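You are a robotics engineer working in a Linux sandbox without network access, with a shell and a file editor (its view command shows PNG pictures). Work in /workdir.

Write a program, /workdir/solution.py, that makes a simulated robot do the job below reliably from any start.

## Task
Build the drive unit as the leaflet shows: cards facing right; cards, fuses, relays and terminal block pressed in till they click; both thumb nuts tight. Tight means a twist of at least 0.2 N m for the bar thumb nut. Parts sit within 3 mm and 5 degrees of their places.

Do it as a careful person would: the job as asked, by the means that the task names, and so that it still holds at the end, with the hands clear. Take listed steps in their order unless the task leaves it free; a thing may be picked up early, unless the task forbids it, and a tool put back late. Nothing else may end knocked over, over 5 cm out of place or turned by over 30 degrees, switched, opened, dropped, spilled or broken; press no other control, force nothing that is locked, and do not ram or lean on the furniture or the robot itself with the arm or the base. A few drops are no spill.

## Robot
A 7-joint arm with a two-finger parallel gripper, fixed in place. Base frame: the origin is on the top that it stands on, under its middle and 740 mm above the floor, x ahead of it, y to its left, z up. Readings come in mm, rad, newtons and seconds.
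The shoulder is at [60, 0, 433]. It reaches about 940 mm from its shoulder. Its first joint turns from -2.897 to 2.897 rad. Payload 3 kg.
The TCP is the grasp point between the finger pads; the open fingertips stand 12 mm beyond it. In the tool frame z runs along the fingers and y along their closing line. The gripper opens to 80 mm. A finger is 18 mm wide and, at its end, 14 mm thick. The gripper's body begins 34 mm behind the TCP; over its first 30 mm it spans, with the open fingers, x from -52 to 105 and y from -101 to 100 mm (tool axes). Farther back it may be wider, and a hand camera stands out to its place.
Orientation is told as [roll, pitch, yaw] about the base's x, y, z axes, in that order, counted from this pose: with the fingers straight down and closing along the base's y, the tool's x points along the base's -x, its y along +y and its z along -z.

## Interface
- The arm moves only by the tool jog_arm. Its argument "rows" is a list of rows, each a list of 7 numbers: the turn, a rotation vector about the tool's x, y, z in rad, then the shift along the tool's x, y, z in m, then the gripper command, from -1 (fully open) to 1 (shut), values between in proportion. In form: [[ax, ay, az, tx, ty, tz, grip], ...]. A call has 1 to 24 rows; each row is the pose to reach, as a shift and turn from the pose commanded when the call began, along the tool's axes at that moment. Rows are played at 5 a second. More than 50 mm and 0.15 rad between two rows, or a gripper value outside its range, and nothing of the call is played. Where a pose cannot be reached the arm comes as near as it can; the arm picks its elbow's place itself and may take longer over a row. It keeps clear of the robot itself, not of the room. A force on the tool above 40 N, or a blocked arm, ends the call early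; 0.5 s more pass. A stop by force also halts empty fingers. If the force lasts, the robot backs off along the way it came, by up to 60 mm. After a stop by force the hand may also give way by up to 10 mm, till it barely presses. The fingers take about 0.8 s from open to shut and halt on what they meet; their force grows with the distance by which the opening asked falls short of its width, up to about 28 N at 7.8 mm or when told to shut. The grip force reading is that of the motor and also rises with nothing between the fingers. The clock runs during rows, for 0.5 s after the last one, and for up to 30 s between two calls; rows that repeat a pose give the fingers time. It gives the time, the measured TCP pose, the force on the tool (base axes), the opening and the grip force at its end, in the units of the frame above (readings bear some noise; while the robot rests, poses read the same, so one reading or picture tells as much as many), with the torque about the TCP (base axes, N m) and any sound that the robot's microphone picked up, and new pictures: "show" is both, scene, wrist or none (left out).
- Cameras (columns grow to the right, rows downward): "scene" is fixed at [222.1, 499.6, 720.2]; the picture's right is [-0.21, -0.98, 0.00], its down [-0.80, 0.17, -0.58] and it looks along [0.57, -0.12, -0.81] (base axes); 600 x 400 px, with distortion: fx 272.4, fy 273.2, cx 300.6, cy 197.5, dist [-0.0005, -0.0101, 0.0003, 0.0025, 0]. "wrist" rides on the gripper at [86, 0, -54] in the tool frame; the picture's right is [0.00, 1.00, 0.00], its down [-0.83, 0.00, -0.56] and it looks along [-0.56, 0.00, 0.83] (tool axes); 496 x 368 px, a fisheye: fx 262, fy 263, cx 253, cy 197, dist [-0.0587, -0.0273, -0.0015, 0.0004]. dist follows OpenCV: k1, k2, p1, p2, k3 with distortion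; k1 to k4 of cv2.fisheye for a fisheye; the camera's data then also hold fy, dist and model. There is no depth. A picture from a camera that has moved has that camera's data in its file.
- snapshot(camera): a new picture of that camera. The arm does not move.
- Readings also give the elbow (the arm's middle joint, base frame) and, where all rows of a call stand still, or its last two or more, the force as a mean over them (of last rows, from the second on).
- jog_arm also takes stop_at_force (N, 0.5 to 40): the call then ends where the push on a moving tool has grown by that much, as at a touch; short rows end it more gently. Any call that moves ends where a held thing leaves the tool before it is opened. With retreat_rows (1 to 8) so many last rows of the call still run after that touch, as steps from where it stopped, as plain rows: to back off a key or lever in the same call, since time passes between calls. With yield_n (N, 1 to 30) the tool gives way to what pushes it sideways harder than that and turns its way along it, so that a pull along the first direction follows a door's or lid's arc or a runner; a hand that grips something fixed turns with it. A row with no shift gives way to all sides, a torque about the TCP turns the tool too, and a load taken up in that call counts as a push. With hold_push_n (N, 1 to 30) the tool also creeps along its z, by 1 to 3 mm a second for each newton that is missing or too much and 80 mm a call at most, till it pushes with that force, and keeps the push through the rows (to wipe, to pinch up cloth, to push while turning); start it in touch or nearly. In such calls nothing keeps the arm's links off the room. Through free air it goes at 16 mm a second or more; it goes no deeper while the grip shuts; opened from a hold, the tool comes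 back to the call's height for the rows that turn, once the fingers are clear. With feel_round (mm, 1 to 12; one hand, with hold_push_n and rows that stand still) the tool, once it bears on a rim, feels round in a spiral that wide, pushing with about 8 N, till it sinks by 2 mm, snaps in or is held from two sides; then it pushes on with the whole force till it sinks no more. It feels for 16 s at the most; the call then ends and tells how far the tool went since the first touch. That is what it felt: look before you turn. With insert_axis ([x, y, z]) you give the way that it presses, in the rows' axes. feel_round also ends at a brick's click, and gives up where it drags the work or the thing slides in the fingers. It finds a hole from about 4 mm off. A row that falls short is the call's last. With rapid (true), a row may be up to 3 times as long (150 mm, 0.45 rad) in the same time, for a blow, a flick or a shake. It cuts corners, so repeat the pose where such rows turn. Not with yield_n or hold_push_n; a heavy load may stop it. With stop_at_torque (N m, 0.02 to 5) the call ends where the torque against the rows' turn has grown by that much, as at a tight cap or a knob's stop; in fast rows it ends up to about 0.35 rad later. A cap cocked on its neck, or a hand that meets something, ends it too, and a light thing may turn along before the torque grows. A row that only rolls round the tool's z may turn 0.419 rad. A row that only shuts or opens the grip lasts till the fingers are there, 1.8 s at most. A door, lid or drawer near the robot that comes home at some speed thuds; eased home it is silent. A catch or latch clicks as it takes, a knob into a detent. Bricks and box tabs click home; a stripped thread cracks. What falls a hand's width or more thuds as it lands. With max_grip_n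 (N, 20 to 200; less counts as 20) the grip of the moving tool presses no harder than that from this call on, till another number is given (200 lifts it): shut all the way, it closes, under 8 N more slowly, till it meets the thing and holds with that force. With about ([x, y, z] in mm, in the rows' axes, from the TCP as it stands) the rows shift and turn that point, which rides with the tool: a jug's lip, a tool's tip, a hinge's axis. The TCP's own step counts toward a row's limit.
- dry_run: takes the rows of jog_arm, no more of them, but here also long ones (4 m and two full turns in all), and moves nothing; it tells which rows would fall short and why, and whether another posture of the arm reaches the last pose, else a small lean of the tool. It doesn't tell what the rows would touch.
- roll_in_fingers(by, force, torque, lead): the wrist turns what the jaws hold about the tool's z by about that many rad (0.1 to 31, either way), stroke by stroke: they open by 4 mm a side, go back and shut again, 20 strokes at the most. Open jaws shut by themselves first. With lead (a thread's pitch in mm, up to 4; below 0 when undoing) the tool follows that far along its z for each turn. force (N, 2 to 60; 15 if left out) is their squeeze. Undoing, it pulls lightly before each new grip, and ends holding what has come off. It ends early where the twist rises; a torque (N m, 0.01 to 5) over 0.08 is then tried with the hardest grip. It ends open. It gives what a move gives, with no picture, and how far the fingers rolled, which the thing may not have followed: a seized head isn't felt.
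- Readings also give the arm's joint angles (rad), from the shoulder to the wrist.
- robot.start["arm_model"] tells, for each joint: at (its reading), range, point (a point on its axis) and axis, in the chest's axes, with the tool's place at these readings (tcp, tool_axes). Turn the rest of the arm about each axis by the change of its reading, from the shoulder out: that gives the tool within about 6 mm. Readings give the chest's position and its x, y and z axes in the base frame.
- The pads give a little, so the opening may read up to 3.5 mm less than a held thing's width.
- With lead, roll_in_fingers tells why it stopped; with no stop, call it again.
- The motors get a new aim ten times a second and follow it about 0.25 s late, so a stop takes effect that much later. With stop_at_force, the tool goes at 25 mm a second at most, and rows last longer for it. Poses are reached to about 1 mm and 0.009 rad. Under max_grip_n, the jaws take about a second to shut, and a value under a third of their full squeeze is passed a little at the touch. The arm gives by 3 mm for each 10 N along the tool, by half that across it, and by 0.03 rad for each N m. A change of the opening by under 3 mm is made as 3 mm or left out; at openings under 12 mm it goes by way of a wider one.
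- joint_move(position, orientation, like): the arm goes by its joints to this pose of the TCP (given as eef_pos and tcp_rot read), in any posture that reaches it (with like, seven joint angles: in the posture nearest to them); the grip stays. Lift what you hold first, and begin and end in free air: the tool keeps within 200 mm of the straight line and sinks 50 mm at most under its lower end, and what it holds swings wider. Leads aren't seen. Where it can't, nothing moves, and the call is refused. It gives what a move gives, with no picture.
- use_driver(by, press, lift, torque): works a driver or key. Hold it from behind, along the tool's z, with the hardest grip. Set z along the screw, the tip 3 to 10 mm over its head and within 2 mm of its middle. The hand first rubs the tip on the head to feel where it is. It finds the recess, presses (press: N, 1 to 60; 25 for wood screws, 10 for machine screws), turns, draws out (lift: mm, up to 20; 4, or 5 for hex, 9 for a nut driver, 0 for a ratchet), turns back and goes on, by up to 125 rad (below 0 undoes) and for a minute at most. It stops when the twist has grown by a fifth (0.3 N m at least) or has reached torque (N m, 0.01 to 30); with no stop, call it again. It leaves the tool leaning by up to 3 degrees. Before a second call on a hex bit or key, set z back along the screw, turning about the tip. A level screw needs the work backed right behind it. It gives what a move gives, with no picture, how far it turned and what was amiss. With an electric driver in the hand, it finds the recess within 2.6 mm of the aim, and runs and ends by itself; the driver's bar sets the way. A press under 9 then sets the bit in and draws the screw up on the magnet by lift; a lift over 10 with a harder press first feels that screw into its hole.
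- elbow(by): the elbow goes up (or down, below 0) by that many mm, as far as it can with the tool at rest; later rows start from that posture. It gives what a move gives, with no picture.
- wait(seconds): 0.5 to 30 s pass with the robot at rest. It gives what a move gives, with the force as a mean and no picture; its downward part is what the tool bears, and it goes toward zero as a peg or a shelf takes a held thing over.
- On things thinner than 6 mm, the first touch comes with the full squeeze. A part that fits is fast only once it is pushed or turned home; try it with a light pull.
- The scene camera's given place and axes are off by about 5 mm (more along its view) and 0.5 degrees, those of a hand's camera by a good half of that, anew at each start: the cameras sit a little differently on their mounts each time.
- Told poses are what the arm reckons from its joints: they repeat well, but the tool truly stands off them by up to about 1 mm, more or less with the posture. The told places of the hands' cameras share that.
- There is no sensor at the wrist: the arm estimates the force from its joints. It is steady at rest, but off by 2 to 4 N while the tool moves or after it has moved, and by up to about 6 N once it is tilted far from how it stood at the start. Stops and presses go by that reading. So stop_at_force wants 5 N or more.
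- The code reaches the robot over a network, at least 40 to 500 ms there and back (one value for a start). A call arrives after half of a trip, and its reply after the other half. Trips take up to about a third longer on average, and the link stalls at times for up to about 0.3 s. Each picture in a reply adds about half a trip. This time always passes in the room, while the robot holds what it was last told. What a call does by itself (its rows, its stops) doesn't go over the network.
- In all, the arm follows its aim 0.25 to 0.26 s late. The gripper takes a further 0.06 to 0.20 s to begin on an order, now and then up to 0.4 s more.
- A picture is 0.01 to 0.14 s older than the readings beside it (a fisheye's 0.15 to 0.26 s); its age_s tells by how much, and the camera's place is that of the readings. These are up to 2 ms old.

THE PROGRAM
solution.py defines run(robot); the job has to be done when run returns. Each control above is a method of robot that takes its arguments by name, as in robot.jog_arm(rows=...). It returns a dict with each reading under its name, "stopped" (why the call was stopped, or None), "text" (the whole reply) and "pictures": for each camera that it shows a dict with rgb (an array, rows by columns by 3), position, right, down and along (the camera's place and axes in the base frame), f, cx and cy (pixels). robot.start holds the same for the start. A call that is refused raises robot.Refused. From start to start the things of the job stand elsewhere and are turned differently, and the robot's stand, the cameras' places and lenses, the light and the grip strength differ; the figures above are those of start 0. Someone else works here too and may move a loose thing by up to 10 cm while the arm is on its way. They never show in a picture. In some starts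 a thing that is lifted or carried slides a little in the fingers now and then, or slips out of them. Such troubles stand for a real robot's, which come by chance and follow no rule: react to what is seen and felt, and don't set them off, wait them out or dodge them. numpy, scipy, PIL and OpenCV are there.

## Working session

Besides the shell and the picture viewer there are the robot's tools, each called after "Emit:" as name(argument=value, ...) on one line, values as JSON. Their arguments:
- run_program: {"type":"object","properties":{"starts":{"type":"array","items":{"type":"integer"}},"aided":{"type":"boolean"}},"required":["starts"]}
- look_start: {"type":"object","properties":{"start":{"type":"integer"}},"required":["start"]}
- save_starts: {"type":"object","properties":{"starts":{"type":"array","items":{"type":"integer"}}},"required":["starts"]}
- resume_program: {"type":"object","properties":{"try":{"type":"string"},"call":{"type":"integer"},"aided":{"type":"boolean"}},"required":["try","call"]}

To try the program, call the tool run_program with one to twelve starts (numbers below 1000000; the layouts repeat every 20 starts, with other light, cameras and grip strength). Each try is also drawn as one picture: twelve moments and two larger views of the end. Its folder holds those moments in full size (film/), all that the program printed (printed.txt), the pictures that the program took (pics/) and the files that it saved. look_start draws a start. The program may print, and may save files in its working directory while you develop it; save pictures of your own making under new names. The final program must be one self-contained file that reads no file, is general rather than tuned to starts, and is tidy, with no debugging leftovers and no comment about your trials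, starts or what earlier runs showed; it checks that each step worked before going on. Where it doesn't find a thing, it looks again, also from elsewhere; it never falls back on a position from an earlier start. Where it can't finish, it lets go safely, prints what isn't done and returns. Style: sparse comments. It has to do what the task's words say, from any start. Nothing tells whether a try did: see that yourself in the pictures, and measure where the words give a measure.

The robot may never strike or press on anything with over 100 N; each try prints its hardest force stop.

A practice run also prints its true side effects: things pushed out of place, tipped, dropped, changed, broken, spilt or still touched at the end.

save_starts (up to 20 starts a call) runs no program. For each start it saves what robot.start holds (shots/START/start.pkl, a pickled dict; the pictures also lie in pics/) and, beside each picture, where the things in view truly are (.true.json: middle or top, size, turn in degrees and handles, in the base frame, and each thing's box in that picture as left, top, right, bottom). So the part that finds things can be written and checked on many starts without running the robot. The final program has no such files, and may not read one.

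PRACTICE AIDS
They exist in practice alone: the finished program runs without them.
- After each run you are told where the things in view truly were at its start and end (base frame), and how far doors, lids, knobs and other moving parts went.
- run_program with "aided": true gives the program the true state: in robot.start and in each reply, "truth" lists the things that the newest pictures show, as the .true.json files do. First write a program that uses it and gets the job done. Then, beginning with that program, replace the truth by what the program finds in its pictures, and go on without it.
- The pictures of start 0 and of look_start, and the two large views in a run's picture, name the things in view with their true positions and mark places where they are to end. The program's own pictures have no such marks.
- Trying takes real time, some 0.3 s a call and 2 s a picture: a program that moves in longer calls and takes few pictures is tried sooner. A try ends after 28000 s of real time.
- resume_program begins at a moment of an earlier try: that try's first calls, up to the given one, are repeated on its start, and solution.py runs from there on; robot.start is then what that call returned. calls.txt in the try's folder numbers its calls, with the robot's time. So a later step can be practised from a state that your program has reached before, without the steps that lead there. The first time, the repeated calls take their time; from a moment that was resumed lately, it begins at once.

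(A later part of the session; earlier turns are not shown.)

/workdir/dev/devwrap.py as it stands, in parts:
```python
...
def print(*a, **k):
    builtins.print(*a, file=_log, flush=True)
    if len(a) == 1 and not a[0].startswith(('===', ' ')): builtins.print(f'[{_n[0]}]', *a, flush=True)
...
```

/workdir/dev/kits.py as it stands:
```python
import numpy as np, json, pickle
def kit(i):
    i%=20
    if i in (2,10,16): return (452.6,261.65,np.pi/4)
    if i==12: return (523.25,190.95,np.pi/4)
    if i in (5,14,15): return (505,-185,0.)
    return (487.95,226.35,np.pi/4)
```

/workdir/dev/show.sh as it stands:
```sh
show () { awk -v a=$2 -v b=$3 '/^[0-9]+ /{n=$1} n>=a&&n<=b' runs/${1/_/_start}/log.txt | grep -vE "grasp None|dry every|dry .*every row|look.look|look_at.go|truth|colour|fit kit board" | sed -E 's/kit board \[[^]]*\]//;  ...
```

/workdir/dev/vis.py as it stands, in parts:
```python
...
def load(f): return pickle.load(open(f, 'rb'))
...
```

Emit:
run_program(starts=[80,82,83,85,87,88,90,92], aided=true)

```text
start 80: the program ran to its end; ended at 1319 s after 705 calls; force stops 0; side effects: none; picture: runs/040_start80/film.png
truly, at the start (base frame, mm): smoothing capacitor middle [571.0, 434.0, 32.0], turned 45.0 degrees; cooling fan middle [624.0, 487.0, 33.0], turned 45.0 degrees; card clamp bar middle [576.0, 139.0, 20.0], turned 45.0 degrees; cartridge fuse middle [705.0, 292.0, 21.0], turned 45.0 degrees; cartridge fuse middle [751.0, 338.0, 21.0], turned 45.0 degrees; brake relay middle [659.0, 331.0, 26.0], turned 45.0 degrees; brake relay middle [701.0, 373.0, 26.0], turned 45.0 degrees; terminal block middle [627.0, 391.0, 20.0], turned 45.0 degrees; processor card middle [225.0, 45.0, 44.0], turned 45.0 degrees; axis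 driver card middle [264.0, 84.0, 44.0], turned 45.0 degrees; axis driver card middle [301.0, 121.0, 44.0], turned 45.0 degrees; axis driver card middle [308.0, -34.0, 44.0], turned 45.0 degrees; axis driver card middle [345.0, 3.0, 44.0], turned 45.0 degrees; axis driver card middle [382.0, 40.0, 44.0], turned 45.0 degrees; bar thumb nut middle [744.0, 416.0, 16.0], turned 45.0 degrees; bar thumb nut middle [698.0, 462.0, 16.0], turned 45.0 degrees
truly, at the end (base frame, mm): smoothing capacitor middle [525.0, 320.0, 43.0], turned 45.0 degrees; cooling fan middle [559.0, 340.0, 44.0], turned 45.0 degrees; card clamp bar middle [449.0, 212.0, 96.0], turned 45.0 degrees; cartridge fuse middle [453.0, 112.0, 28.0], turned 45.0 degrees; cartridge fuse middle [497.0, 155.0, 28.0], turned 45.0 degrees; brake relay middle [536.0, 195.0, 37.0], turned 45.0 degrees; brake relay middle [567.0, 226.0, 37.0], turned 45.0 degrees; terminal block middle [605.0, 265.0, 31.0], turned 45.0 degrees; processor card middle [401.0, 165.0, 55.0], turned 45.0 degrees; axis driver card middle [423.0, 186.0, 55.0], turned 45.0 degrees; axis driver card middle [461.0, 224.0, 55.0], turned 45.0 degrees; axis driver card middle [442.0, 205.0, 56.0], turned 45.0 degrees; axis driver card middle [480.0, 243.0, 55.0], turned 45.0 degrees; axis driver card middle [499.0, 263.0, 55.0], turned 45.0 degrees; bar thumb nut middle [382.0, 145.0, 108.0], turned 22.0 degrees; bar thumb nut middle [698.0, 462.0, 16.0], turned 45.0 degrees
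[107] DROP 3 relay at row 4 of 12 far 66
[107] relay: it slipped out of the fingers
[294] DROP 8 axis card at row 0 of 12 far 0
[294] axis card: it slipped out of the fingers
[429] DROP 11 axis card at row 4 of 15 far 69
[429] axis card: it slipped out of the fingers
[617] DROP 14 thumb nut at row 2 of 23 far 23
[617] thumb nut: it slipped out of the fingers
[705] The drive unit is built.
[705] END real 1902s cpu 270s

start 82: the program ran to its end; ended at 1735 s after 832 calls; force stops 0; side effects: none; picture: runs/040_start82/film.png
truly, at the start (base frame, mm): smoothing capacitor middle [535.0, 469.0, 32.0], turned 45.0 degrees; cooling fan middle [588.0, 522.0, 33.0], turned 45.0 degrees; card clamp bar middle [540.0, 174.0, 20.0], turned 45.0 degrees; cartridge fuse middle [670.0, 328.0, 21.0], turned 45.0 degrees; cartridge fuse middle [716.0, 373.0, 21.0], turned 45.0 degrees; brake relay middle [624.0, 366.0, 26.0], turned 45.0 degrees; brake relay middle [666.0, 409.0, 26.0], turned 45.0 degrees; terminal block middle [592.0, 427.0, 20.0], turned 45.0 degrees; processor card middle [189.0, 81.0, 44.0], turned 45.0 degrees; axis driver card middle [229.0, 120.0, 44.0], turned 45.0 degrees; axis driver card middle [265.0, 157.0, 44.0], turned 45.0 degrees; axis driver card middle [273.0, 2.0, 44.0], turned 45.0 degrees; axis driver card middle [310.0, 38.0, 44.0], turned 45.0 degrees; axis driver card middle [347.0, 75.0, 44.0], turned 45.0 degrees; bar thumb nut middle [708.0, 451.0, 16.0], turned 45.0 degrees; bar thumb nut middle [662.0, 497.0, 16.0], turned 45.0 degrees
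truly, at the end (base frame, mm): smoothing capacitor middle [489.0, 354.0, 43.0], turned 44.0 degrees; cooling fan middle [523.0, 375.0, 44.0], turned 45.0 degrees; card clamp bar middle [413.0, 248.0, 96.0], turned 45.0 degrees; cartridge fuse middle [418.0, 148.0, 28.0], turned 45.0 degrees; cartridge fuse middle [461.0, 190.0, 28.0], turned 45.0 degrees; brake relay middle [501.0, 230.0, 37.0], turned 45.0 degrees; brake relay middle [532.0, 262.0, 37.0], turned 45.0 degrees; terminal block middle [570.0, 300.0, 31.0], turned 44.0 degrees; processor card middle [229.0, 93.0, 25.0], turned 45.0 degrees; axis driver card middle [184.0, 55.0, 22.0], turned -135.0 degrees; axis driver card middle [425.0, 259.0, 55.0], turned 45.0 degrees; axis driver card middle [406.0, 240.0, 55.0], turned 45.0 degrees; axis driver card middle [444.0, 278.0, 55.0], turned 45.0 degrees; axis driver card middle [463.0, 298.0, 56.0], turned 45.0 degrees; bar thumb nut middle [346.0, 180.0, 108.0], turned 18.0 degrees; bar thumb nut middle [663.0, 497.0, 16.0], turned 45.0 degrees
[53] DROP 1 fuse at row 0 of 16 far 0
[53] fuse: it slipped out of the fingers
[275] DROP 7 processor card at row 4 of 13 far 63
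[275] processor card: it slipped out of the fingers
[287] processor card: there is no way to take it
[298] processor card: there is no way to take it
[302] FAILED 7
[314] DROP 8 axis card at row 4 of 12 far 62
[314] axis card: it slipped out of the fingers
[356] axis card: it was not found
[406] axis card: there is no way to take it
[409] FAILED 8
[583] processor card: it was not found
[625] processor card: it was not found
[630] FAILED 7
[645] axis card: it was not found
[663] axis card: it was not found
[668] FAILED 8
[718] DROP 14 thumb nut at row 2 of 23 far 23
[718] thumb nut: it slipped out of the fingers
[739] thumb nut: it slipped out of the fingers
[832] The drive unit is built.
[832] END real 2484s cpu 466s

start 83: the program ran to its end; ended at 942 s after 527 calls; force stops 0; side effects: none; picture: runs/040_start83/film.png
truly, at the start (base frame, mm): smoothing capacitor middle [571.0, 433.0, 32.0], turned 45.0 degrees; cooling fan middle [624.0, 486.0, 33.0], turned 45.0 degrees; card clamp bar middle [576.0, 139.0, 20.0], turned 45.0 degrees; cartridge fuse middle [705.0, 292.0, 21.0], turned 45.0 degrees; cartridge fuse middle [751.0, 338.0, 21.0], turned 45.0 degrees; brake relay middle [659.0, 331.0, 26.0], turned 45.0 degrees; brake relay middle [701.0, 373.0, 26.0], turned 45.0 degrees; terminal block middle [627.0, 391.0, 20.0], turned 45.0 degrees; processor card middle [225.0, 45.0, 44.0], turned 45.0 degrees; axis driver card middle [264.0, 84.0, 44.0], turned 45.0 degrees; axis driver card middle [301.0, 121.0, 44.0], turned 45.0 degrees; axis driver card middle [308.0, -34.0, 44.0], turned 45.0 degrees; axis driver card middle [345.0, 3.0, 44.0], turned 45.0 degrees; axis driver card middle [382.0, 40.0, 44.0], turned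 45.0 degrees; bar thumb nut middle [744.0, 416.0, 16.0], turned 45.0 degrees; bar thumb nut middle [698.0, 462.0, 16.0], turned 45.0 degrees
truly, at the end (base frame, mm): smoothing capacitor middle [525.0, 320.0, 43.0], turned 45.0 degrees; cooling fan middle [559.0, 340.0, 44.0], turned 45.0 degrees; card clamp bar middle [576.0, 139.0, 20.0], turned 45.0 degrees; cartridge fuse middle [454.0, 113.0, 28.0], turned 45.0 degrees; cartridge fuse middle [496.0, 156.0, 28.0], turned 45.0 degrees; brake relay middle [536.0, 196.0, 37.0], turned 45.0 degrees; brake relay middle [567.0, 227.0, 37.0], turned 44.0 degrees; terminal block middle [605.0, 265.0, 31.0], turned -135.0 degrees; processor card middle [401.0, 165.0, 55.0], turned 45.0 degrees; axis driver card middle [423.0, 186.0, 55.0], turned 45.0 degrees; axis driver card middle [301.0, 121.0, 44.0], turned 45.0 degrees; axis driver card middle [280.0, 49.0, 24.0], turned -47.0 degrees; axis driver card middle [345.0, 3.0, 44.0], turned 45.0 degrees; axis driver card middle [382.0, 40.0, 44.0], turned 45.0 degrees; bar thumb nut middle [744.0, 416.0, 16.0], turned 45.0 degrees; bar thumb nut middle [698.0, 462.0, 16.0], turned 45.0 degrees
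[50] DROP 1 fuse at row 2 of 16 far 45
[50] fuse: it slipped out of the fingers
[122] relay: it is not where it was
[199] DROP 4 terminal block at row 5 of 9 far 85
[199] terminal block: it slipped out of the fingers
[235] terminal block: it did not go in
[372] DROP 7 processor card at row 0 of 13 far 0
[372] processor card: it slipped out of the fingers
[474] DROP 9 axis card at row 4 of 15 far 68
[474] axis card: it slipped out of the fingers
[486] axis card: there is no way to take it
[497] axis card: there is no way to take it
[501] FAILED 9
[510] axis card: there is no way to take it
[524] axis card: there is no way to take it
[527] FAILED 9
[527] The drive unit is built.
[527] END real 1426s cpu 303s

start 85: the program ran to its end; ended at 2037 s after 957 calls; force stops 0; side effects: none; picture: runs/040_start85/film.png
truly, at the start (base frame, mm): smoothing capacitor middle [710.0, -97.0, 32.0], turned 0.0 degrees; cooling fan middle [785.0, -97.0, 33.0], turned 0.0 degrees; card clamp bar middle [505.0, -309.0, 20.0], turned 0.0 degrees; cartridge fuse middle [705.0, -292.0, 21.0], turned 0.0 degrees; cartridge fuse middle [770.0, -292.0, 21.0], turned 0.0 degrees; brake relay middle [700.0, -232.0, 26.0], turned 0.0 degrees; brake relay middle [760.0, -232.0, 26.0], turned 0.0 degrees; terminal block middle [720.0, -167.0, 20.0], turned 0.0 degrees; processor card middle [191.0, -127.0, 44.0], turned 0.0 degrees; axis driver card middle [246.0, -127.0, 44.0], turned 0.0 degrees; axis driver card middle [298.0, -127.0, 44.0], turned 0.0 degrees; axis driver card middle [194.0, -242.0, 44.0], turned 0.0 degrees; axis driver card middle [246.0, -242.0, 44.0], turned 0.0 degrees; axis driver card middle [298.0, -242.0, 44.0], turned 0.0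 degrees; bar thumb nut middle [820.0, -232.0, 16.0], turned 0.0 degrees; bar thumb nut middle [820.0, -167.0, 16.0], turned 0.0 degrees
truly, at the end (base frame, mm): smoothing capacitor middle [598.0, -146.0, 43.0], turned 0.0 degrees; cooling fan middle [635.0, -156.0, 44.0], turned 0.0 degrees; card clamp bar middle [505.0, -309.0, 20.0], turned 0.0 degrees; cartridge fuse middle [401.0, -241.0, 28.0], turned 0.0 degrees; cartridge fuse middle [461.0, -241.0, 28.0], turned 0.0 degrees; brake relay middle [546.0, -85.0, 19.0], turned 3.0 degrees; brake relay middle [561.0, -241.0, 37.0], turned 0.0 degrees; terminal block middle [615.0, -241.0, 31.0], turned 0.0 degrees; processor card middle [401.0, -167.0, 55.0], turned 0.0 degrees; axis driver card middle [431.0, -167.0, 56.0], turned 0.0 degrees; axis driver card middle [485.0, -167.0, 56.0], turned 0.0 degrees; axis driver card middle [458.0, -167.0, 55.0], turned 0.0 degrees; axis driver card middle [512.0, -167.0, 56.0], turned 0.0 degrees; axis driver card middle [538.0, -167.0, 55.0], turned 0.0 degrees; bar thumb nut middle [820.0, -232.0, 16.0], turned 0.0 degrees; bar thumb nut middle [820.0, -167.0, 16.0], turned 0.0 degrees
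[77] DROP 2 relay at row 4 of 11 far 69
[77] relay: it slipped out of the fingers
solution.py:1676: UserWarning: Gimbal lock detected. Setting third angle to zero since it is not possible to uniquely determine all angles.
  or any(elsewhere(spot) and self.shift_to(part, spot, first) for spot in beds))
[116] relay: it is not where it was
[168] relay: it is not where it was
[339] relay: it is not where it was
[390] FAILED 2
[402] DROP 3 relay at row 3 of 12 far 44
[402] relay: it slipped out of the fingers
[685] DROP 11 axis card at row 2 of 16 far 21
[685] axis card: it slipped out of the fingers
[735] axis card: it is not where it was
solution.py:1675: UserWarning: Gimbal lock detected. Setting third angle to zero since it is not possible to uniquely determine all angles.
  return (any(leads_on(spot) and self.shift_to(part, spot, first) for spot in beds)
[763] DROP 12 axis card at row 0 of 20 far 0
[763] axis card: it slipped out of the fingers
[890] relay: it is not where it was
[892] relay: there is no way to take it
[952] relay: it is not where it was
[954] relay: there is no way to take it
[957] FAILED 2
[957] The drive unit is built.
[957] END real 3001s cpu 679s

start 87: the program ran to its end; ended at 1350 s after 813 calls; force stops 0; side effects: none; picture: runs/040_start87/film.png
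truly, at the start (base frame, mm): smoothing capacitor middle [571.0, 433.0, 32.0], turned 45.0 degrees; cooling fan middle [624.0, 486.0, 33.0], turned 45.0 degrees; card clamp bar middle [576.0, 139.0, 20.0], turned 45.0 degrees; cartridge fuse middle [705.0, 292.0, 21.0], turned 45.0 degrees; cartridge fuse middle [751.0, 338.0, 21.0], turned 45.0 degrees; brake relay middle [659.0, 331.0, 26.0], turned 45.0 degrees; brake relay middle [701.0, 373.0, 26.0], turned 45.0 degrees; terminal block middle [627.0, 391.0, 20.0], turned 45.0 degrees; processor card middle [225.0, 45.0, 44.0], turned 45.0 degrees; axis driver card middle [264.0, 84.0, 44.0], turned 45.0 degrees; axis driver card middle [301.0, 121.0, 44.0], turned 45.0 degrees; axis driver card middle [308.0, -34.0, 44.0], turned 45.0 degrees; axis driver card middle [345.0, 3.0, 44.0], turned 45.0 degrees; axis driver card middle [382.0, 40.0, 44.0], turned 45.0 degrees; bar thumb nut middle [744.0, 416.0, 16.0], turned 45.0 degrees; bar thumb nut middle [698.0, 462.0, 16.0], turned 45.0 degrees
truly, at the end (base frame, mm): smoothing capacitor middle [526.0, 319.0, 43.0], turned 45.0 degrees; cooling fan middle [559.0, 340.0, 44.0], turned 45.0 degrees; card clamp bar middle [450.0, 213.0, 96.0], turned 45.0 degrees; cartridge fuse middle [454.0, 112.0, 28.0], turned 45.0 degrees; cartridge fuse middle [497.0, 156.0, 28.0], turned 45.0 degrees; brake relay middle [537.0, 195.0, 37.0], turned 46.0 degrees; brake relay middle [568.0, 226.0, 37.0], turned 45.0 degrees; terminal block middle [606.0, 265.0, 31.0], turned 45.0 degrees; processor card middle [402.0, 165.0, 55.0], turned 45.0 degrees; axis driver card middle [423.0, 186.0, 55.0], turned 45.0 degrees; axis driver card middle [461.0, 224.0, 55.0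], turned 45.0 degrees; axis driver card middle [442.0, 205.0, 55.0], turned 45.0 degrees; axis driver card middle [480.0, 243.0, 55.0], turned 45.0 degrees; axis driver card middle [499.0, 263.0, 55.0], turned 45.0 degrees; bar thumb nut middle [744.0, 416.0, 16.0], turned 45.0 degrees; bar thumb nut middle [698.0, 462.0, 16.0], turned 45.0 degrees
[23] DROP 0 fuse at row 0 of 16 far 0
[23] fuse: it slipped out of the fingers
[397] DROP 11 axis card at row 4 of 15 far 69
[397] axis card: it slipped out of the fingers
[409] axis card: there is no way to take it
[420] axis card: there is no way to take it
[424] FAILED 11
[436] DROP 12 axis card at row 5 of 15 far 85
[436] axis card: it slipped out of the fingers
solution.py:1675: UserWarning: Gimbal lock detected. Setting third angle to zero since it is not possible to uniquely determine all angles.
  return (any(leads_on(spot) and self.shift_to(part, spot, first) for spot in beds)
[521] axis card: it is not where it was
[769] DROP 13 clamp bar at row 0 of 11 far 0
[769] clamp bar: it slipped out of the fingers
[813] The drive unit is built.
[813] END real 2199s cpu 425s

start 88: the program ran to its end; ended at 1875 s after 916 calls; force stops 0; side effects: none; picture: runs/040_start88/film.png
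truly, at the start (base frame, mm): smoothing capacitor middle [571.0, 434.0, 32.0], turned 45.0 degrees; cooling fan middle [624.0, 487.0, 33.0], turned 45.0 degrees; card clamp bar middle [576.0, 139.0, 20.0], turned 45.0 degrees; cartridge fuse middle [705.0, 292.0, 21.0], turned 45.0 degrees; cartridge fuse middle [751.0, 338.0, 21.0], turned 45.0 degrees; brake relay middle [659.0, 331.0, 26.0], turned 45.0 degrees; brake relay middle [701.0, 373.0, 26.0], turned 45.0 degrees; terminal block middle [627.0, 391.0, 20.0], turned 45.0 degrees; processor card middle [225.0, 45.0, 44.0], turned 45.0 degrees; axis driver card middle [264.0, 84.0, 44.0], turned 45.0 degrees; axis driver card middle [301.0, 121.0, 44.0], turned 45.0 degrees; axis driver card middle [308.0, -34.0, 44.0], turned 45.0 degrees; axis driver card middle [345.0, 3.0, 44.0], turned 45.0 degrees; axis driver card middle [382.0, 40.0, 44.0], turned 45.0 degrees; bar thumb nut middle [744.0, 416.0, 16.0], turned 45.0 degrees; bar thumb nut middle [698.0, 462.0, 16.0], turned 45.0 degrees
truly, at the end (base frame, mm): smoothing capacitor middle [525.0, 319.0, 43.0], turned 44.0 degrees; cooling fan middle [559.0, 339.0, 44.0], turned 45.0 degrees; card clamp bar middle [576.0, 139.0, 20.0], turned 45.0 degrees; cartridge fuse middle [454.0, 113.0, 28.0], turned 45.0 degrees; cartridge fuse middle [496.0, 155.0, 28.0], turned 45.0 degrees; brake relay middle [536.0, 195.0, 37.0], turned 45.0 degrees; brake relay middle [568.0, 226.0, 37.0], turned 46.0 degrees; terminal block middle [606.0, 264.0, 31.0], turned 45.0 degrees; processor card middle [402.0, 165.0, 55.0], turned 45.0 degrees; axis driver card middle [423.0, 186.0, 55.0], turned 45.0 degrees; axis driver card middle [461.0, 224.0, 55.0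], turned 45.0 degrees; axis driver card middle [442.0, 205.0, 55.0], turned 45.0 degrees; axis driver card middle [480.0, 243.0, 55.0], turned 45.0 degrees; axis driver card middle [382.0, 40.0, 44.0], turned 45.0 degrees; bar thumb nut middle [744.0, 416.0, 16.0], turned 45.0 degrees; bar thumb nut middle [698.0, 462.0, 16.0], turned 45.0 degrees
[23] DROP 0 fuse at row 2 of 15 far 48
[23] fuse: it slipped out of the fingers
[78] fuse: it did not go home
[100] fuse: it is not where it was
[138] DROP 1 fuse at row 1 of 16 far 22
[138] fuse: it slipped out of the fingers
[373] axis card: it slipped out of the fingers
[453] axis card: it slipped out of the fingers
solution.py:1675: UserWarning: Gimbal lock detected. Setting third angle to zero since it is not possible to uniquely determine all angles.
  return (any(leads_on(spot) and self.shift_to(part, spot, first) for spot in beds)
[469] axis card: it is not where it was
[501] axis card: it is not where it was
[515] axis card: it is not where it was
[691] DROP 10 axis card at row 4 of 12 far 63
[691] axis card: it slipped out of the fingers
[854] DROP 11 axis card at row 5 of 15 far 91
[854] axis card: it slipped out of the fingers
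[916] The drive unit is built.
[916] END real 2932s cpu 791s

start 90: the program ran to its end; ended at 2057 s after 903 calls; force stops 0; side effects: none; picture: runs/040_start90/film.png
truly, at the start (base frame, mm): smoothing capacitor middle [535.0, 469.0, 32.0], turned 45.0 degrees; cooling fan middle [588.0, 522.0, 33.0], turned 45.0 degrees; card clamp bar middle [540.0, 174.0, 20.0], turned 45.0 degrees; cartridge fuse middle [670.0, 328.0, 21.0], turned 45.0 degrees; cartridge fuse middle [716.0, 373.0, 21.0], turned 45.0 degrees; brake relay middle [624.0, 366.0, 26.0], turned 45.0 degrees; brake relay middle [666.0, 409.0, 26.0], turned 45.0 degrees; terminal block middle [592.0, 427.0, 20.0], turned 45.0 degrees; processor card middle [189.0, 81.0, 44.0], turned 45.0 degrees; axis driver card middle [229.0, 120.0, 44.0], turned 45.0 degrees; axis driver card middle [265.0, 157.0, 44.0], turned 45.0 degrees; axis driver card middle [273.0, 2.0, 44.0], turned 45.0 degrees; axis driver card middle [310.0, 38.0, 44.0], turned 45.0 degrees; axis driver card middle [347.0, 75.0, 44.0], turned 45.0 degrees; bar thumb nut middle [708.0, 451.0, 16.0], turned 45.0 degrees; bar thumb nut middle [662.0, 497.0, 16.0], turned 45.0 degrees
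truly, at the end (base frame, mm): smoothing capacitor middle [490.0, 355.0, 43.0], turned 47.0 degrees; cooling fan middle [523.0, 375.0, 44.0], turned 45.0 degrees; card clamp bar middle [512.0, 195.0, 19.0], turned 44.0 degrees; cartridge fuse middle [419.0, 149.0, 28.0], turned 45.0 degrees; cartridge fuse middle [461.0, 191.0, 29.0], turned 45.0 degrees; brake relay middle [501.0, 231.0, 37.0], turned 46.0 degrees; brake relay middle [532.0, 262.0, 37.0], turned 45.0 degrees; terminal block middle [570.0, 300.0, 31.0], turned 45.0 degrees; processor card middle [367.0, 200.0, 55.0], turned 45.0 degrees; axis driver card middle [388.0, 222.0, 55.0], turned 45.0 degrees; axis driver card middle [426.0, 260.0, 56.0], turned 45.0 degrees; axis driver card middle [407.0, 241.0, 55.0], turned 45.0 degrees; axis driver card middle [445.0, 279.0, 55.0], turned 45.0 degrees; axis driver card middle [348.0, 130.0, 19.0], turned 66.0 degrees; bar thumb nut middle [347.0, 180.0, 108.0], turned 131.0 degrees; bar thumb nut middle [663.0, 497.0, 16.0], turned 45.0 degrees
[139] terminal block: it slipped out of the fingers
[186] capacitor: it is not where it was
[389] DROP 10 axis card at row 0 of 12 far 0
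[389] axis card: it slipped out of the fingers
[422] axis card: it was not found
[530] axis card: it did not go in
[573] DROP 12 axis card at row 4 of 15 far 63
[573] axis card: it slipped out of the fingers
[681] axis card: there is no way to take it
[692] axis card: there is no way to take it
[695] FAILED 12
[704] axis card: there is no way to take it
[715] axis card: there is no way to take it
[719] FAILED 12
[731] DROP 13 clamp bar at row 2 of 11 far 33
[731] clamp bar: it slipped out of the fingers
[743] clamp bar: there is no way to take it
[754] clamp bar: there is no way to take it
[757] FAILED 13
[766] clamp bar: there is no way to take it
[777] clamp bar: there is no way to take it
[781] FAILED 13
[793] DROP 14 thumb nut at row 3 of 23 far 45
[793] thumb nut: it slipped out of the fingers
[903] The drive unit is built.
[903] END real 3100s cpu 878s

start 92: the program ran to its end; ended at 1635 s after 731 calls; force stops 0; side effects: none; picture: runs/040_start92/film.png
truly, at the start (base frame, mm): smoothing capacitor middle [606.0, 398.0, 32.0], turned 45.0 degrees; cooling fan middle [659.0, 451.0, 33.0], turned 45.0 degrees; card clamp bar middle [611.0, 103.0, 20.0], turned 45.0 degrees; cartridge fuse middle [740.0, 257.0, 21.0], turned 45.0 degrees; cartridge fuse middle [786.0, 303.0, 21.0], turned 45.0 degrees; brake relay middle [694.0, 296.0, 26.0], turned 45.0 degrees; brake relay middle [737.0, 338.0, 26.0], turned 45.0 degrees; terminal block middle [662.0, 356.0, 20.0], turned 45.0 degrees; processor card middle [260.0, 10.0, 44.0], turned 45.0 degrees; axis driver card middle [299.0, 49.0, 44.0], turned 45.0 degrees; axis driver card middle [336.0, 86.0, 44.0], turned 45.0 degrees; axis driver card middle [344.0, -69.0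, 44.0], turned 45.0 degrees; axis driver card middle [381.0, -32.0, 44.0], turned 45.0 degrees; axis driver card middle [417.0, 5.0, 44.0], turned 45.0 degrees; bar thumb nut middle [779.0, 381.0, 16.0], turned 45.0 degrees; bar thumb nut middle [733.0, 427.0, 16.0], turned 45.0 degrees
truly, at the end (base frame, mm): smoothing capacitor middle [561.0, 284.0, 43.0], turned 46.0 degrees; cooling fan middle [595.0, 305.0, 44.0], turned 45.0 degrees; card clamp bar middle [611.0, 103.0, 20.0], turned 45.0 degrees; cartridge fuse middle [490.0, 78.0, 28.0], turned 45.0 degrees; cartridge fuse middle [532.0, 120.0, 28.0], turned 45.0 degrees; brake relay middle [572.0, 160.0, 37.0], turned 45.0 degrees; brake relay middle [603.0, 191.0, 37.0], turned 45.0 degrees; terminal block middle [641.0, 229.0, 31.0], turned 45.0 degrees; processor card middle [437.0, 129.0, 55.0], turned 45.0 degrees; axis driver card middle [378.0, 102.0, 25.0], turned 21.0 degrees; axis driver card middle [497.0, 189.0, 56.0], turned 45.0 degrees; axis driver card middle [477.0, 170.0, 55.0], turned 45.0 degrees; axis driver card middle [515.0, 208.0, 55.0], turned 45.0 degrees; axis driver card middle [418.0, 4.0, 44.0], turned 45.0 degrees; bar thumb nut middle [780.0, 381.0, 16.0], turned 45.0 degrees; bar thumb nut middle [734.0, 426.0, 16.0], turned 45.0 degrees
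[82] DROP 2 relay at row 2 of 11 far 23
[82] relay: it slipped out of the fingers
[136] relay: it slipped out of the fingers
solution.py:1675: UserWarning: Gimbal lock detected. Setting third angle to zero since it is not possible to uniquely determine all angles.
  return (any(leads_on(spot) and self.shift_to(part, spot, first) for spot in beds)
[183] relay: it is not where it was
[197] relay: there is no way to take it
[244] terminal block: it is not where it was
[266] DROP 4 terminal block at row 0 of 7 far 0
[266] terminal block: it slipped out of the fingers
[424] DROP 8 axis card at row 5 of 12 far 83
[424] axis card: it slipped out of the fingers
solution.py:1676: UserWarning: Gimbal lock detected. Setting third angle to zero since it is not possible to uniquely determine all angles.
  or any(elsewhere(spot) and self.shift_to(part, spot, first) for spot in beds))
[471] axis card: the hand met something
[483] axis card: there is no way to take it
[504] axis card: the hand met something
[516] axis card: there is no way to take it
[520] FAILED 8
[586] axis card: it did not go in
[627] DROP 11 axis card at row 2 of 16 far 21
[627] axis card: it slipped out of the fingers
[687] axis card: the hand met something
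[696] axis card: the hand met something
[701] axis card: there is no way to take it
[722] axis card: a pose was out of reach
[727] axis card: there is no way to take it
[731] FAILED 8
[731] The drive unit is built.
[731] END real 2329s cpu 524s
```

```bash
cd /workdir; source dev/show.sh; show 040_92 440 522 230 | cut -c1-230 | head -90
```

```text
 like axis card [58]
441 917s shift_to.pick 4 tcp [-205.8 58.1 103.7] F [1. 0.6 0.6] w 50.2 
 like axis card [60]
443 924s shift_to.pick 3 tcp [-206.1 58. 82. ] F [ 2.2 1.1 -0.7] w 50.2 
444 925s shift_to.pick 1 tcp [-206.2 58. 82.2] F [ 2.1 1.2 -0.2] w 39.0 
445 927s shift_to.pick 3 seat [-187.9 40.5 9.7 -1.1 40.3 2.4] F [ 2.2 1.3 -1.8] w 39.0 
446 929s align.go 8 seat [-292.1 39.9 52.9 4. 5.3 -2.8] F [ 2.5 0.9 -1.8] w 39.0 q [ 0.2 0.1 -0. 3. -0.5 0.6 -0.1] 
447 932s align.align 4 seat [-291.5 40.8 17.5 5.8 -3.7 -3.8] F [2.1 0.9 0.5] w 39.0 
 like axis card [61 58 53 49 45 44 43 43 44 43 41 38 35]
449 935s align.align 1 seat [-291.3 40. 6.2 2.3 -5.6 0.4] F [ 2.5 0.4 -1.6] w 39.0 
 like axis card [55 51 45 41 38 36 35 33 32 34 34 32 25]
451 938s align.align 1 seat [-291.8 40.2 5.8 2.7 2.9 -3.5] F [ 2.8 0.6 -1.4] w 39.0 
452 939s set_down.lower 1 seat [-291.5 39.9 4.4 1. 1.9 -1.5] F [ 3. 0.6 -1.2] w 39.0 
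453 940s set_down.lower 1 seat [-291.5 41. 2.6 8.7 -5.2 5.8] F [ 6.1 0.1 -1.7] w 39.0 
454 941s set_down.lower 1 seat [-291.6 41. 0.5 7. -0.2 2.9] F [ 5.9 0.5 -1.8] w 39.0 
455 942s set_down.lower 1 seat [-291.7 41.1 -1.2 7.8 -2.1 2.4] F [ 7.4 0.1 -1.3] w 39.0 
456 943s set_down.lower 1 seat [-291.7 40.3 -4.3 0.9 -3.1 -2.6] F [6.9 0.7 0.7] w 39.0 
457 944s set_down.lower 1 seat [-291.6 40.3 -6.6 1.8 -2.1 0.9] F [6.6 0.5 0.2] w 39.0 
458 945s set_down.lower 1 seat [-291.7 40.3 -8.5 0.9 -0.1 -0.6] F [5.8 0.8 1. ] w 39.0 
459 946s set_down.lower 1 seat [-291.6 40.2 -8.6 0.9 -0.1 -0.6] F [5.5 1.3 7. ] w 39.0 
460 947s set_down.lower 1 seat [-291.7 40.2 -8.7 1. 3.9 -0.5] F [ 4.4 1.6 14.9] w 39.0 
461 948s set_down.lower 1 seat [-291.7 40.2 -8.5 2.7 -0.1 -1.6] F [5.6 0.9 0. ] w 39.0 
462 949s set_down.let_go 1 seat [-292.9 40.2 -8.7 2.7 -0.1 -1.6] F [ 2.5 0.6 -0.1] w 46.0 
463 951s set_down.let_go 3 tcp [-313.9 58.1 109.4] F [ 1.9 1.4 -1.1] w 46.0 
 grasp (([-120., 90., 0.]), ([-16.6, 16.2, 64.8]), 14)
465 958s shift_to.pick 1 tcp [-313.9 58.1 109.3] F [ 1.9 1.3 -0.9] w 24.2 
466 964s pick.go 24 tcp [-164.9 47.7 123.8] F [ 1.6 -0.4 0.6] w 24.2 q [ 1.8 0.8 -0.9 2.9 0. -0.3 2.1] 
467 965s pick.go 4 tcp [-144.9 47.9 114.5] F [ 1.3 -2. -1.8] w 24.2 q [ 1.7 0.9 -0.7 2.9 0.5 -0.4 2.1] the forearm leant on something, up to 11 N
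 fit axis card [ -0.5 -0.9 -0.4 -15. -34.9 -18.7]
 fit axis card [ 1.5 -0.1 0.2 2.9 -11.5 -2.1] chassis [ 0.1 0.7 0.2 -18.5 3.4 -2.3]
 like axis card [63]
469 972s shift_to.pick 4 tcp [-145.1 45.4 76.6] F [-0.3 -2.4 -1.3] w 24.2 the forearm leant on something, up to 16 N
 fit axis card [ 1.6 0.2 0.3 -16. -37.1 -1.7]
 fit axis card [ 0. -0.8 0.5 -2.1 -9.8 5.6] chassis [ 0.1 0.4 0.6 16.4 -4.8 0.2]
 like axis card [61]
471 976s shift_to.pick 3 tcp [-145.7 45.3 71.1] F [ 0.6 -1.8 0.6] w 24.2 the forearm leant on something, up to 13 N|stopped in row 2: the arm was blocked (forearm on something outside); the commanded pose is now the measured one
axis card: the hand met something
472 977s install.recover 1 tcp [-145.5 45.5 71.2] F [ 0.6 -1.8 0.6] w 24.2 
473 980s install.recover 6 tcp [-145.8 44.8 120.8] F [ 0.9 -3. 0.2] w 24.2 
 fit axis card [ 1.5 0.8 0. 1.8 13. -6.5]
 fit axis card [-0.4 -0. -0. -0.6 41.2 0.2] chassis [ 0.2 0.5 -1.1 1.7 -0.8 2.8]
 like axis card [58]
 fit axis card [ 0.1 0.3 0. 2.9 -6.3 12.6]
 fit axis card [ -0.2 -0.4 -0.1 -11.2 2. -3.1] chassis [ 0.1 0.4 -0.2 -2.9 0.3 2.3]
 like axis card [69]
 fit axis card [-0.5 -0.1 -0. -3.9 9.3 4.5]
 fit axis card [-1.9 1.2 -0.2 16.7 29.1 12.8] chassis [ 0.1 0.2 0.3 0.4 -1.5 1.1]
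 like axis card [72]
axis card: there is no way to take it
484 1005s install.recover 1 tcp [-206.9 -57. 119.3] F [ 1.3 -1.8 -1.2] w 24.2 
485 1008s install.recover 6 tcp [-206.7 -56.8 170. ] F [2.7 1.3 0.4] w 24.2 
 hunt 1.7883974 [-196.56 52.3 21.23 0.3 1.55 -0.31]
 like axis card [-4 54 16 10 22 55 57 17]
 like axis card [ 7 52 15 25 19 52 56 24]
 hunted [0.01 0.53 0.16 0.18 0.21 0.53 0.57 0.2 ] [0.37 1.71 0.88 0.41 0.3 1.71 0.93 0.31] 5 False [-196.62 53.97 9.65 0.22 1.07 -0.38]
495 1040s withdraw.withdraw 4 tcp [-164.5 38.4 260. ] F [ 0.5 -1.8 -1.1] w 24.2 q [-0.5 -0.5 1. 2.9 0.7 0.6 -1.2] 
496 1043s withdraw.withdraw join tcp [ 0.4 -20. 260.1] F [ 0.1 0.8 -1.5] w 24.2 q [ 0.3 0.2 0. 2.4 -0. 0.6 -0.4] 
497 1044s withdraw.go 5 tcp [ 0.1 -19.9 189.5] F [-0.3 -1.3 0.1] w 24.2 q [ 0.3 0.3 0. 2.4 -0. 0.5 -0.4] 
 grasp (([-120., 90., 0.]), ([-16.6, 16.2, 64.8]), 14)
499 1055s pick.go 24 tcp [-139.7 45.4 124.4] F [ 1. -1.8 -0.5] w 24.2 q [ 1.6 0.8 -0.6 2.8 0.7 -0.4 1.7] 
500 1056s pick.go 2 tcp [-145.2 49.7 114.5] F [ 0.4 -1.6 -0.2] w 24.2 q [ 1.6 0.8 -0.6 2.8 0.7 -0.4 1.8] 
 like axis card [58]
502 1067s shift_to.pick 4 tcp [-145.2 47.8 77.4] F [ 1.1 -2.7 -0.6] w 24.2 the forearm leant on something, up to 31 N
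 like axis card [58]
504 1074s shift_to.pick 3 tcp [-145.5 46.7 73.1] F [ 0.5 -2.2 -1.2] w 23.9 the forearm leant on something, up to 44 N|hardest press of base, trunk or arm so far: 42 N|stopped in row 2: the arm was blocked (forearm on something out
axis card: the hand met something
505 1075s install.recover 1 tcp [-145.5 46.7 73.1] F [ 1. -1.7 -1.3] w 24.2 hardest press of base, trunk or arm so far: 42 N
506 1077s install.recover 6 tcp [-146. 46.7 123.1] F [ 0.7 -2.5 -0.3] w 24.2 hardest press of base, trunk or arm so far: 42 N
 like axis card [62]
 like axis card [63]
 like axis card [71]
axis card: there is no way to take it
517 1117s install.recover 1 tcp [-207.4 -56.7 119.7] F [1.8 0.2 0.5] w 24.2 hardest press of base, trunk or arm so far: 42 N
518 1120s install.recover 5 tcp [-207. -57.4 169.1] F [ 1.7 1.1 -1.1] w 24.2 hardest press of base, trunk or arm so far: 42 N
519 1123s withdraw.go 11 tcp [ -0.2 -19.1 190.6] F [ 2.6 0.3 -1. ] w 24.2 q [-0.3 0.4 0.6 2.3 -0.5 0.5 -0.1] hardest press of base, trunk or arm so far: 42 N
520 1125s withdraw.withdraw join tcp [ -0. -18.9 190.7] F [2.7 0.4 0.3] w 24.2 q [ 0.3 0.3 0. 2.4 -0. 0.5 -0.4] hardest press of base, trunk or arm so far: 42 N
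FAILED 8
=== part 9 axis card call 520 real 1560s cpu
 grasp (([-0., 0., 30.]), ([ 2.7, 0. , 74.3]), 40)
522 1128s fetch.pick 1 tcp [ -0.1 -18.8 190.6] F [2.7 0.8 0.3] w 50.2 hardest press of base, trunk or arm so far: 42 N
```

```bash
cd /workdir; cat dev/show.sh; cat dev/devwrap.py | head -90; cat dev/q47.py | head -40
```

```text
show () { awk -v a=$2 -v b=$3 '/^[0-9]+ /{n=$1} n>=a&&n<=b' runs/${1/_/_start}/log.txt | grep -vE "grasp None|dry every|dry .*every row|look.look|look_at.go|truth|colour|fit kit board" | sed -E 's/kit board \[[^]]*\]//; s/ [0-9.]+s$//; s/array//g' | tr -s ' ' | cut -c1-${4:-150}; }


# ================================================================ DEV ONLY
import pickle, time as _time, os, sys, traceback
np.set_printoptions(suppress=True, precision=2, linewidth=250); _U = np.array([1, 1, 1, 1e3, 1e3, 1e3])
import builtins
_log = open('log.txt', 'w')
def print(*a, **k):
    builtins.print(*a, file=_log, flush=True)
    if len(a) == 1 and not a[0].startswith(('===', ' ')): builtins.print(f'[{_n[0]}]', *a, flush=True)
_n = [0]
_skip = ('time', 'eef_pos', 'tcp_rot', 'ft_force', 'ft_torque', 'grip_width', 'finger_force', 'joint angles', 'elbow', 'chest position', 'chest axes', "joints allow a turn about the tool's z of", 'mean force')
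class _Spy:
    def __init__(s, robot): s._r = robot; s.Refused = robot.Refused; s.start = robot.start; s.n = 0; s.job = None; s.t0 = _time.time(); s.log = open('states.pkl', 'wb')
    def __getattr__(s, name):
        def f(**kw):
            s.n += 1; _n[0] = s.n; t = _time.time()
            try: r = getattr(s._r, name)(**kw)
            except s.Refused as e: print(s.n, name, 'REFUSED', e); raise
            if name == 'dry_run': print(s.n, 'dry', r['text'][:200].replace('\n', '|'), f'{_time.time()-t:.1f}s'); return r
            j = s.job; K = inv(j.chassis.pose); who = [x.name for x in traceback.extract_stack()[:-1] if x.name in vars(Job)]
            extra = '|'.join(l for l in r['text'].split('\n') if l.split(':')[0] not in _skip and 'picture' not in l and 'stops so far' not in l)
            held = [p for p in j.parts if p.carrier is j.arm]; old = j.arm.reply; j.arm.reply = r
            where = ('seat', (twist_of(inv(j.chassis.pose @ held[0].seat) @ held[0].pose) * _U).round(1)) if held else ('tcp', apply(K, r['eef_pos']).round(1))
            print(s.n, f"{r['time']:.0f}s", '.'.join(who[-2:]), name[:4] if name != 'jog_arm' else len(kw['rows']), *where, 'F', (K[:3, :3] @ r['ft_force']).round(1), 'w', r['grip_width'],
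                  *(['q', np.round(r['joint angles'], 1)] if who and who[-1] in ('go', 'withdraw') else []), *(['T', np.round(r['ft_torque'], 2)] if 'tighten' in who else []), extra[:330], flush=True)
            T = [t for t in r.get('truth', []) if 'centre' in t]
            if who and who[-1] in ('tighten', 'run_down') and T: t = min(T, key=lambda t: np.linalg.norm(np.subtract(t['centre'], r['eef_pos']))); print('   nut', t['centre'], t['yaw'])
            if who and who[-1] in ('recover', 'look') and ('recover' in who or 'hunt' in who) and T: print('   truth', [(t['name'], t['centre'], t['yaw'], t.get('tilt')) for t in T if min(np.linalg.norm(apply(p.pose, p.hull.mean(0)) - t['centre']) for p in j.parts) > 12])
            j.arm.reply = old; pickle.dump(dict(_state(j), n=s.n), s.log); s.log.flush()
            return r
        return f
def _all(j): return [j.board, j.chassis, *j.parts]
def _state(j): return dict(flags=[(p.lost, p.leaning, p.blocked) for p in j.parts], mount=j.mount, things=[('arm' if t.carrier is j.arm else _all(j).index(t.carrier) if t.carrier else None, t.local) for t in _all(j)], opening=j.arm.opening, grasp=j.grasp and (j.grasp.pose, j.grasp.width), doubt=j.grip_doubt and (_all(j).index(j.grip_doubt.thing), j.grip_doubt.expected, j.grip_doubt.information))
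_likeness = Evidence.likeness
def likeness(*a):
    r = _likeness(*a)
    if sys._getframe(1).f_code.co_name == 'confirm': print('   colour', round(r, 2))
    return r
Evidence.likeness = likeness
_look, _fit, _support, _choose = Job.look, fit, support, Job.choose_grasp
def look(j):
    v = _look(j); s = j.arm.robot; r = j.arm.reply
    pickle.dump(dict(pic=r['pictures']['wrist'], r={k: x for k, x in r.items() if k != 'pictures'}, state=_state(j), who=[x.name for x in traceback.extract_stack() if x.name in vars(Job)]), open(f'v{s.n:04d}.pkl', 'wb')); return v
def fit(view, things, doubts, scales):
    t = _time.time(); H = _fit(view, things, doubts, scales)
    if len(view) > 1: return H
    print('   fit', *[f'{d.thing.name} {(d.shift * _U).round(1)}' for d in doubts], f'{_time.time()-t:.1f}s'); return H
def support(view, others, thing, *a):
    r = _support(view, others, thing, *a); print('   like', thing.name, (r * 100).round().astype(int)); return r
def choose(j, part, *a, **k):
    g = _choose(j, part, *a, **k); print('   grasp', g and (Rotation.from_matrix((g.pose @ inv(DOWN))[:3, :3]).as_euler('ZXY', degrees=True).round(), g.pose[:3, 3].round(1), g.width)); return g
Job.look, Job.choose_grasp = look, choose
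_init, _install, _find, _cal = Job.__init__, Job.install, Job.find_kit, Job.calibrate
def init(j, robot):
    _init(j, robot); robot.job = j
def find(j):
    if not RESUME: return _find(j)
    st = _resumed(); j.mount = st['mount']; j.arm.opening = st['opening']; j.arm.robot.n = st['n']
    for t, (c, l) in zip(_all(j), st['things']): t.carrier, t.local = (None if c is None else j.arm if c == 'arm' else _all(j)[c]), l
    for p, f in zip(j.parts, st.get('flags', ())): p.lost, p.leaning, p.blocked = f
    if st['grasp']:
        j.grasp = Grasp(*st['grasp']); j.grip_doubt = Doubt(_all(j)[st['doubt'][0]], np.ones(6)); j.grip_doubt.expected, j.grip_doubt.information = st['doubt'][1:]
    if 'experiment' in globals(): experiment(j); raise Trouble('experiment over')
def _resumed():
    f = open(RESUME[0] + '/states.pkl', 'rb'); last = None
    with contextlib.suppress(EOFError):
        while True:
            st = pickle.load(f)
            if st['n'] > RESUME[1]: return dict(st, n=RESUME[1], opening=last["opening"])
            last = st
    return last
def cal(j):
    if not RESUME: _cal(j); print('MOUNT', twist_of(j.mount) * _U, 'board', twist_of(j.board.pose))
def install(j, part):
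    k = j.parts.index(part); s = j.arm.robot
    if part.carrier is j.chassis and not (RESUME and 'again' in globals() and k == again) or ONLY and k not in ONLY: part.skipped = True; return True
    print(f'=== part {k} {part.name} call {s.n} real {_time.time()-s.t0:.0f}s cpu {_time.process_time():.0f}s')
    j.arm.robot.skip = False
    r = _install(j, part)
    if not r: print(f'FAILED {k}')
    return r
_withdraw = Job.withdraw
def withdraw(j):
    if j.arm.robot.__dict__.get('last') != j.arm.robot.n: _withdraw(j)
    j.arm.robot.last = j.arm.robot.n
Job.__init__, Job.install, Job.find_kit, Job.calibrate, Job.withdraw = init, install, find, cal, withdraw
_run = run
def run(robot):
    s = _Spy(robot)
"""whole views with overlay: run n n n"""
from lib import *
import sys,glob
ims=[]
for a in sys.argv[1:]:
    s,n=a.split(':'); run=glob.glob(f'/workdir/runs/{s.replace("_","_start")}')[0]
    f=[f for f in sorted(glob.glob(run+'/v*.pkl')) if int(f[-8:-4])>=int(n)][0]; v,T=rec(f)
    lost=[fl[0] for fl in load(f)['state']['flags']]; T=T[:2]+[t for t,l in zip(T[2:],lost) if not l]
    im=cv2.resize(show(v,T,2),(760,564),interpolation=cv2.INTER_AREA); cv2.putText(im,f'{s}:{f[-8:-4]}',(5,25),0,.7,(255,0,0),2); ims.append(im)
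ims+=[ims[0]*0]*(len(ims)%2)
save('q47',np.vstack([np.hstack(ims[r:r+2]) for r in range(0,len(ims),2)]))
```

```bash
cd /workdir/runs; grep -c "leant" */log.txt | grep -v ":0"; grep -h "leant" 0[2-4]*/log.txt | sed -E 's/ [0-9]+s / /; s/F \[[^]]*\]//' | tr -s ' ' | cut -c1-200 | head -40; ls 040_start92 | grep -v "^v0" | tr '\n' ' '
```

```text
021_start5/log.txt:2
040_start92/log.txt:11
555 hunt.go 7 tcp [-217.1 51.9 219.2] w 7.9 q [-1.5 -1.4 1.6 3. 1.5 1.4 -1.4] out of reach, approached as far as the arm can: row 3 (row 3: joint 4 at its end (1 is at the shoulder); short by 24.0 mm 
556 hunt.go 6 tcp [-248.2 26. 185.9] w 7.9 q [-1.7 -1.1 1.6 3. 1.6 1.1 -1.6] out of reach, approached as far as the arm can: row 5 (row 5: joint 4 at its end (1 is at the shoulder); short by 14.0 mm a
467 pick.go 4 tcp [-144.9 47.9 114.5] w 24.2 q [ 1.7 0.9 -0.7 2.9 0.5 -0.4 2.1] the forearm leant on something, up to 11 N
469 shift_to.pick 4 tcp [-145.1 45.4 76.6] w 24.2 the forearm leant on something, up to 16 N
471 shift_to.pick 3 tcp [-145.7 45.3 71.1] w 24.2 the forearm leant on something, up to 13 N|stopped in row 2: the arm was blocked (forearm on something outside); the commanded pose is now the measure
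502 shift_to.pick 4 tcp [-145.2 47.8 77.4] w 24.2 the forearm leant on something, up to 31 N
503 look.look 1 tcp [-145.5 47.9 77. ] w 24.2 the forearm leant on something, up to 10 N
504 shift_to.pick 3 tcp [-145.5 46.7 73.1] w 23.9 the forearm leant on something, up to 44 N|hardest press of base, trunk or arm so far: 42 N|stopped in row 2: the arm was blocked (forearm on somethin
687 shift_to.pick 4 tcp [-144.8 46.7 91.7] w 24.2 the forearm leant on something, up to 37 N|hardest press of base, trunk or arm so far: 42 N|stopped in row 4: the arm was blocked; the commanded pose 
696 shift_to.pick 4 tcp [-145.5 46. 82.3] w 24.2 the forearm leant on something, up to 45 N|hardest press of base, trunk or arm so far: 44 N|stopped in row 4: the arm was blocked (forearm on something
722 shift_to.pick 3 tcp [-144.6 46.6 62.3] w 24.2 out of reach, approached as far as the arm can: row 3 (row 3: the arm would meet the robot's body; short by 5.0 mm and 0.0 rad)|the forearm leant on s
723 install.recover 1 tcp [-144.6 46.8 62.1] w 24.2 the forearm leant on something, up to 25 N|hardest press of base, trunk or arm so far: 44 N
724 install.recover 6 tcp [-145.2 49.1 110.5] w 24.2 the forearm leant on something, up to 21 N|hardest press of base, trunk or arm so far: 44 N
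calls.txt film film.png log.txt pics printed.txt solution.py start.pkl states.pkl 
```

```bash
cd /workdir/dev; export OMP_NUM_THREADS=1 OPENBLAS_NUM_THREADS=1; python3 - <<'E'
from lib import *
s=pickle.load(open('/workdir/runs/040_start92/start.pkl','rb'))
m=s['arm_model']
np.set_printoptions(suppress=True,precision=2,linewidth=200)
for k in m: print(k,np.array(m[k]).round(2).tolist())
E
```

```text
at [0.81, -0.09, 0.05, 2.49, 0.01, 0.74, 0.86]
range [[-2.86, 2.86], [-1.73, 1.73], [-2.86, 2.86], [0.1, 3.04], [-2.86, 2.86], [-0.58, 3.12], [-3.65, 2.08]]
point [[60.0, 0.0, 0.0], [60.0, 0.0, 0.0], [41.2, -19.6, 314.9], [94.8, 42.8, 321.9], [303.6, 284.2, 93.1], [303.6, 284.2, 93.1], [361.3, 350.6, -13.9]]
axis [[0.0, 0.0, 1.0], [-0.72, 0.69, 0.0], [-0.06, -0.06, 1.0], [-0.76, 0.65, -0.0], [0.44, 0.51, -0.74], [-0.76, 0.66, -0.0], [0.0, -0.0, -1.0]]Traceback (most recent call last):
  File "<stdin>", line 5, in <module>
numpy._core._exceptions._UFuncOutputCastingError: Cannot cast ufunc 'multiply' output from dtype('float64') to dtype('bool') with casting rule 'same_kind'
```

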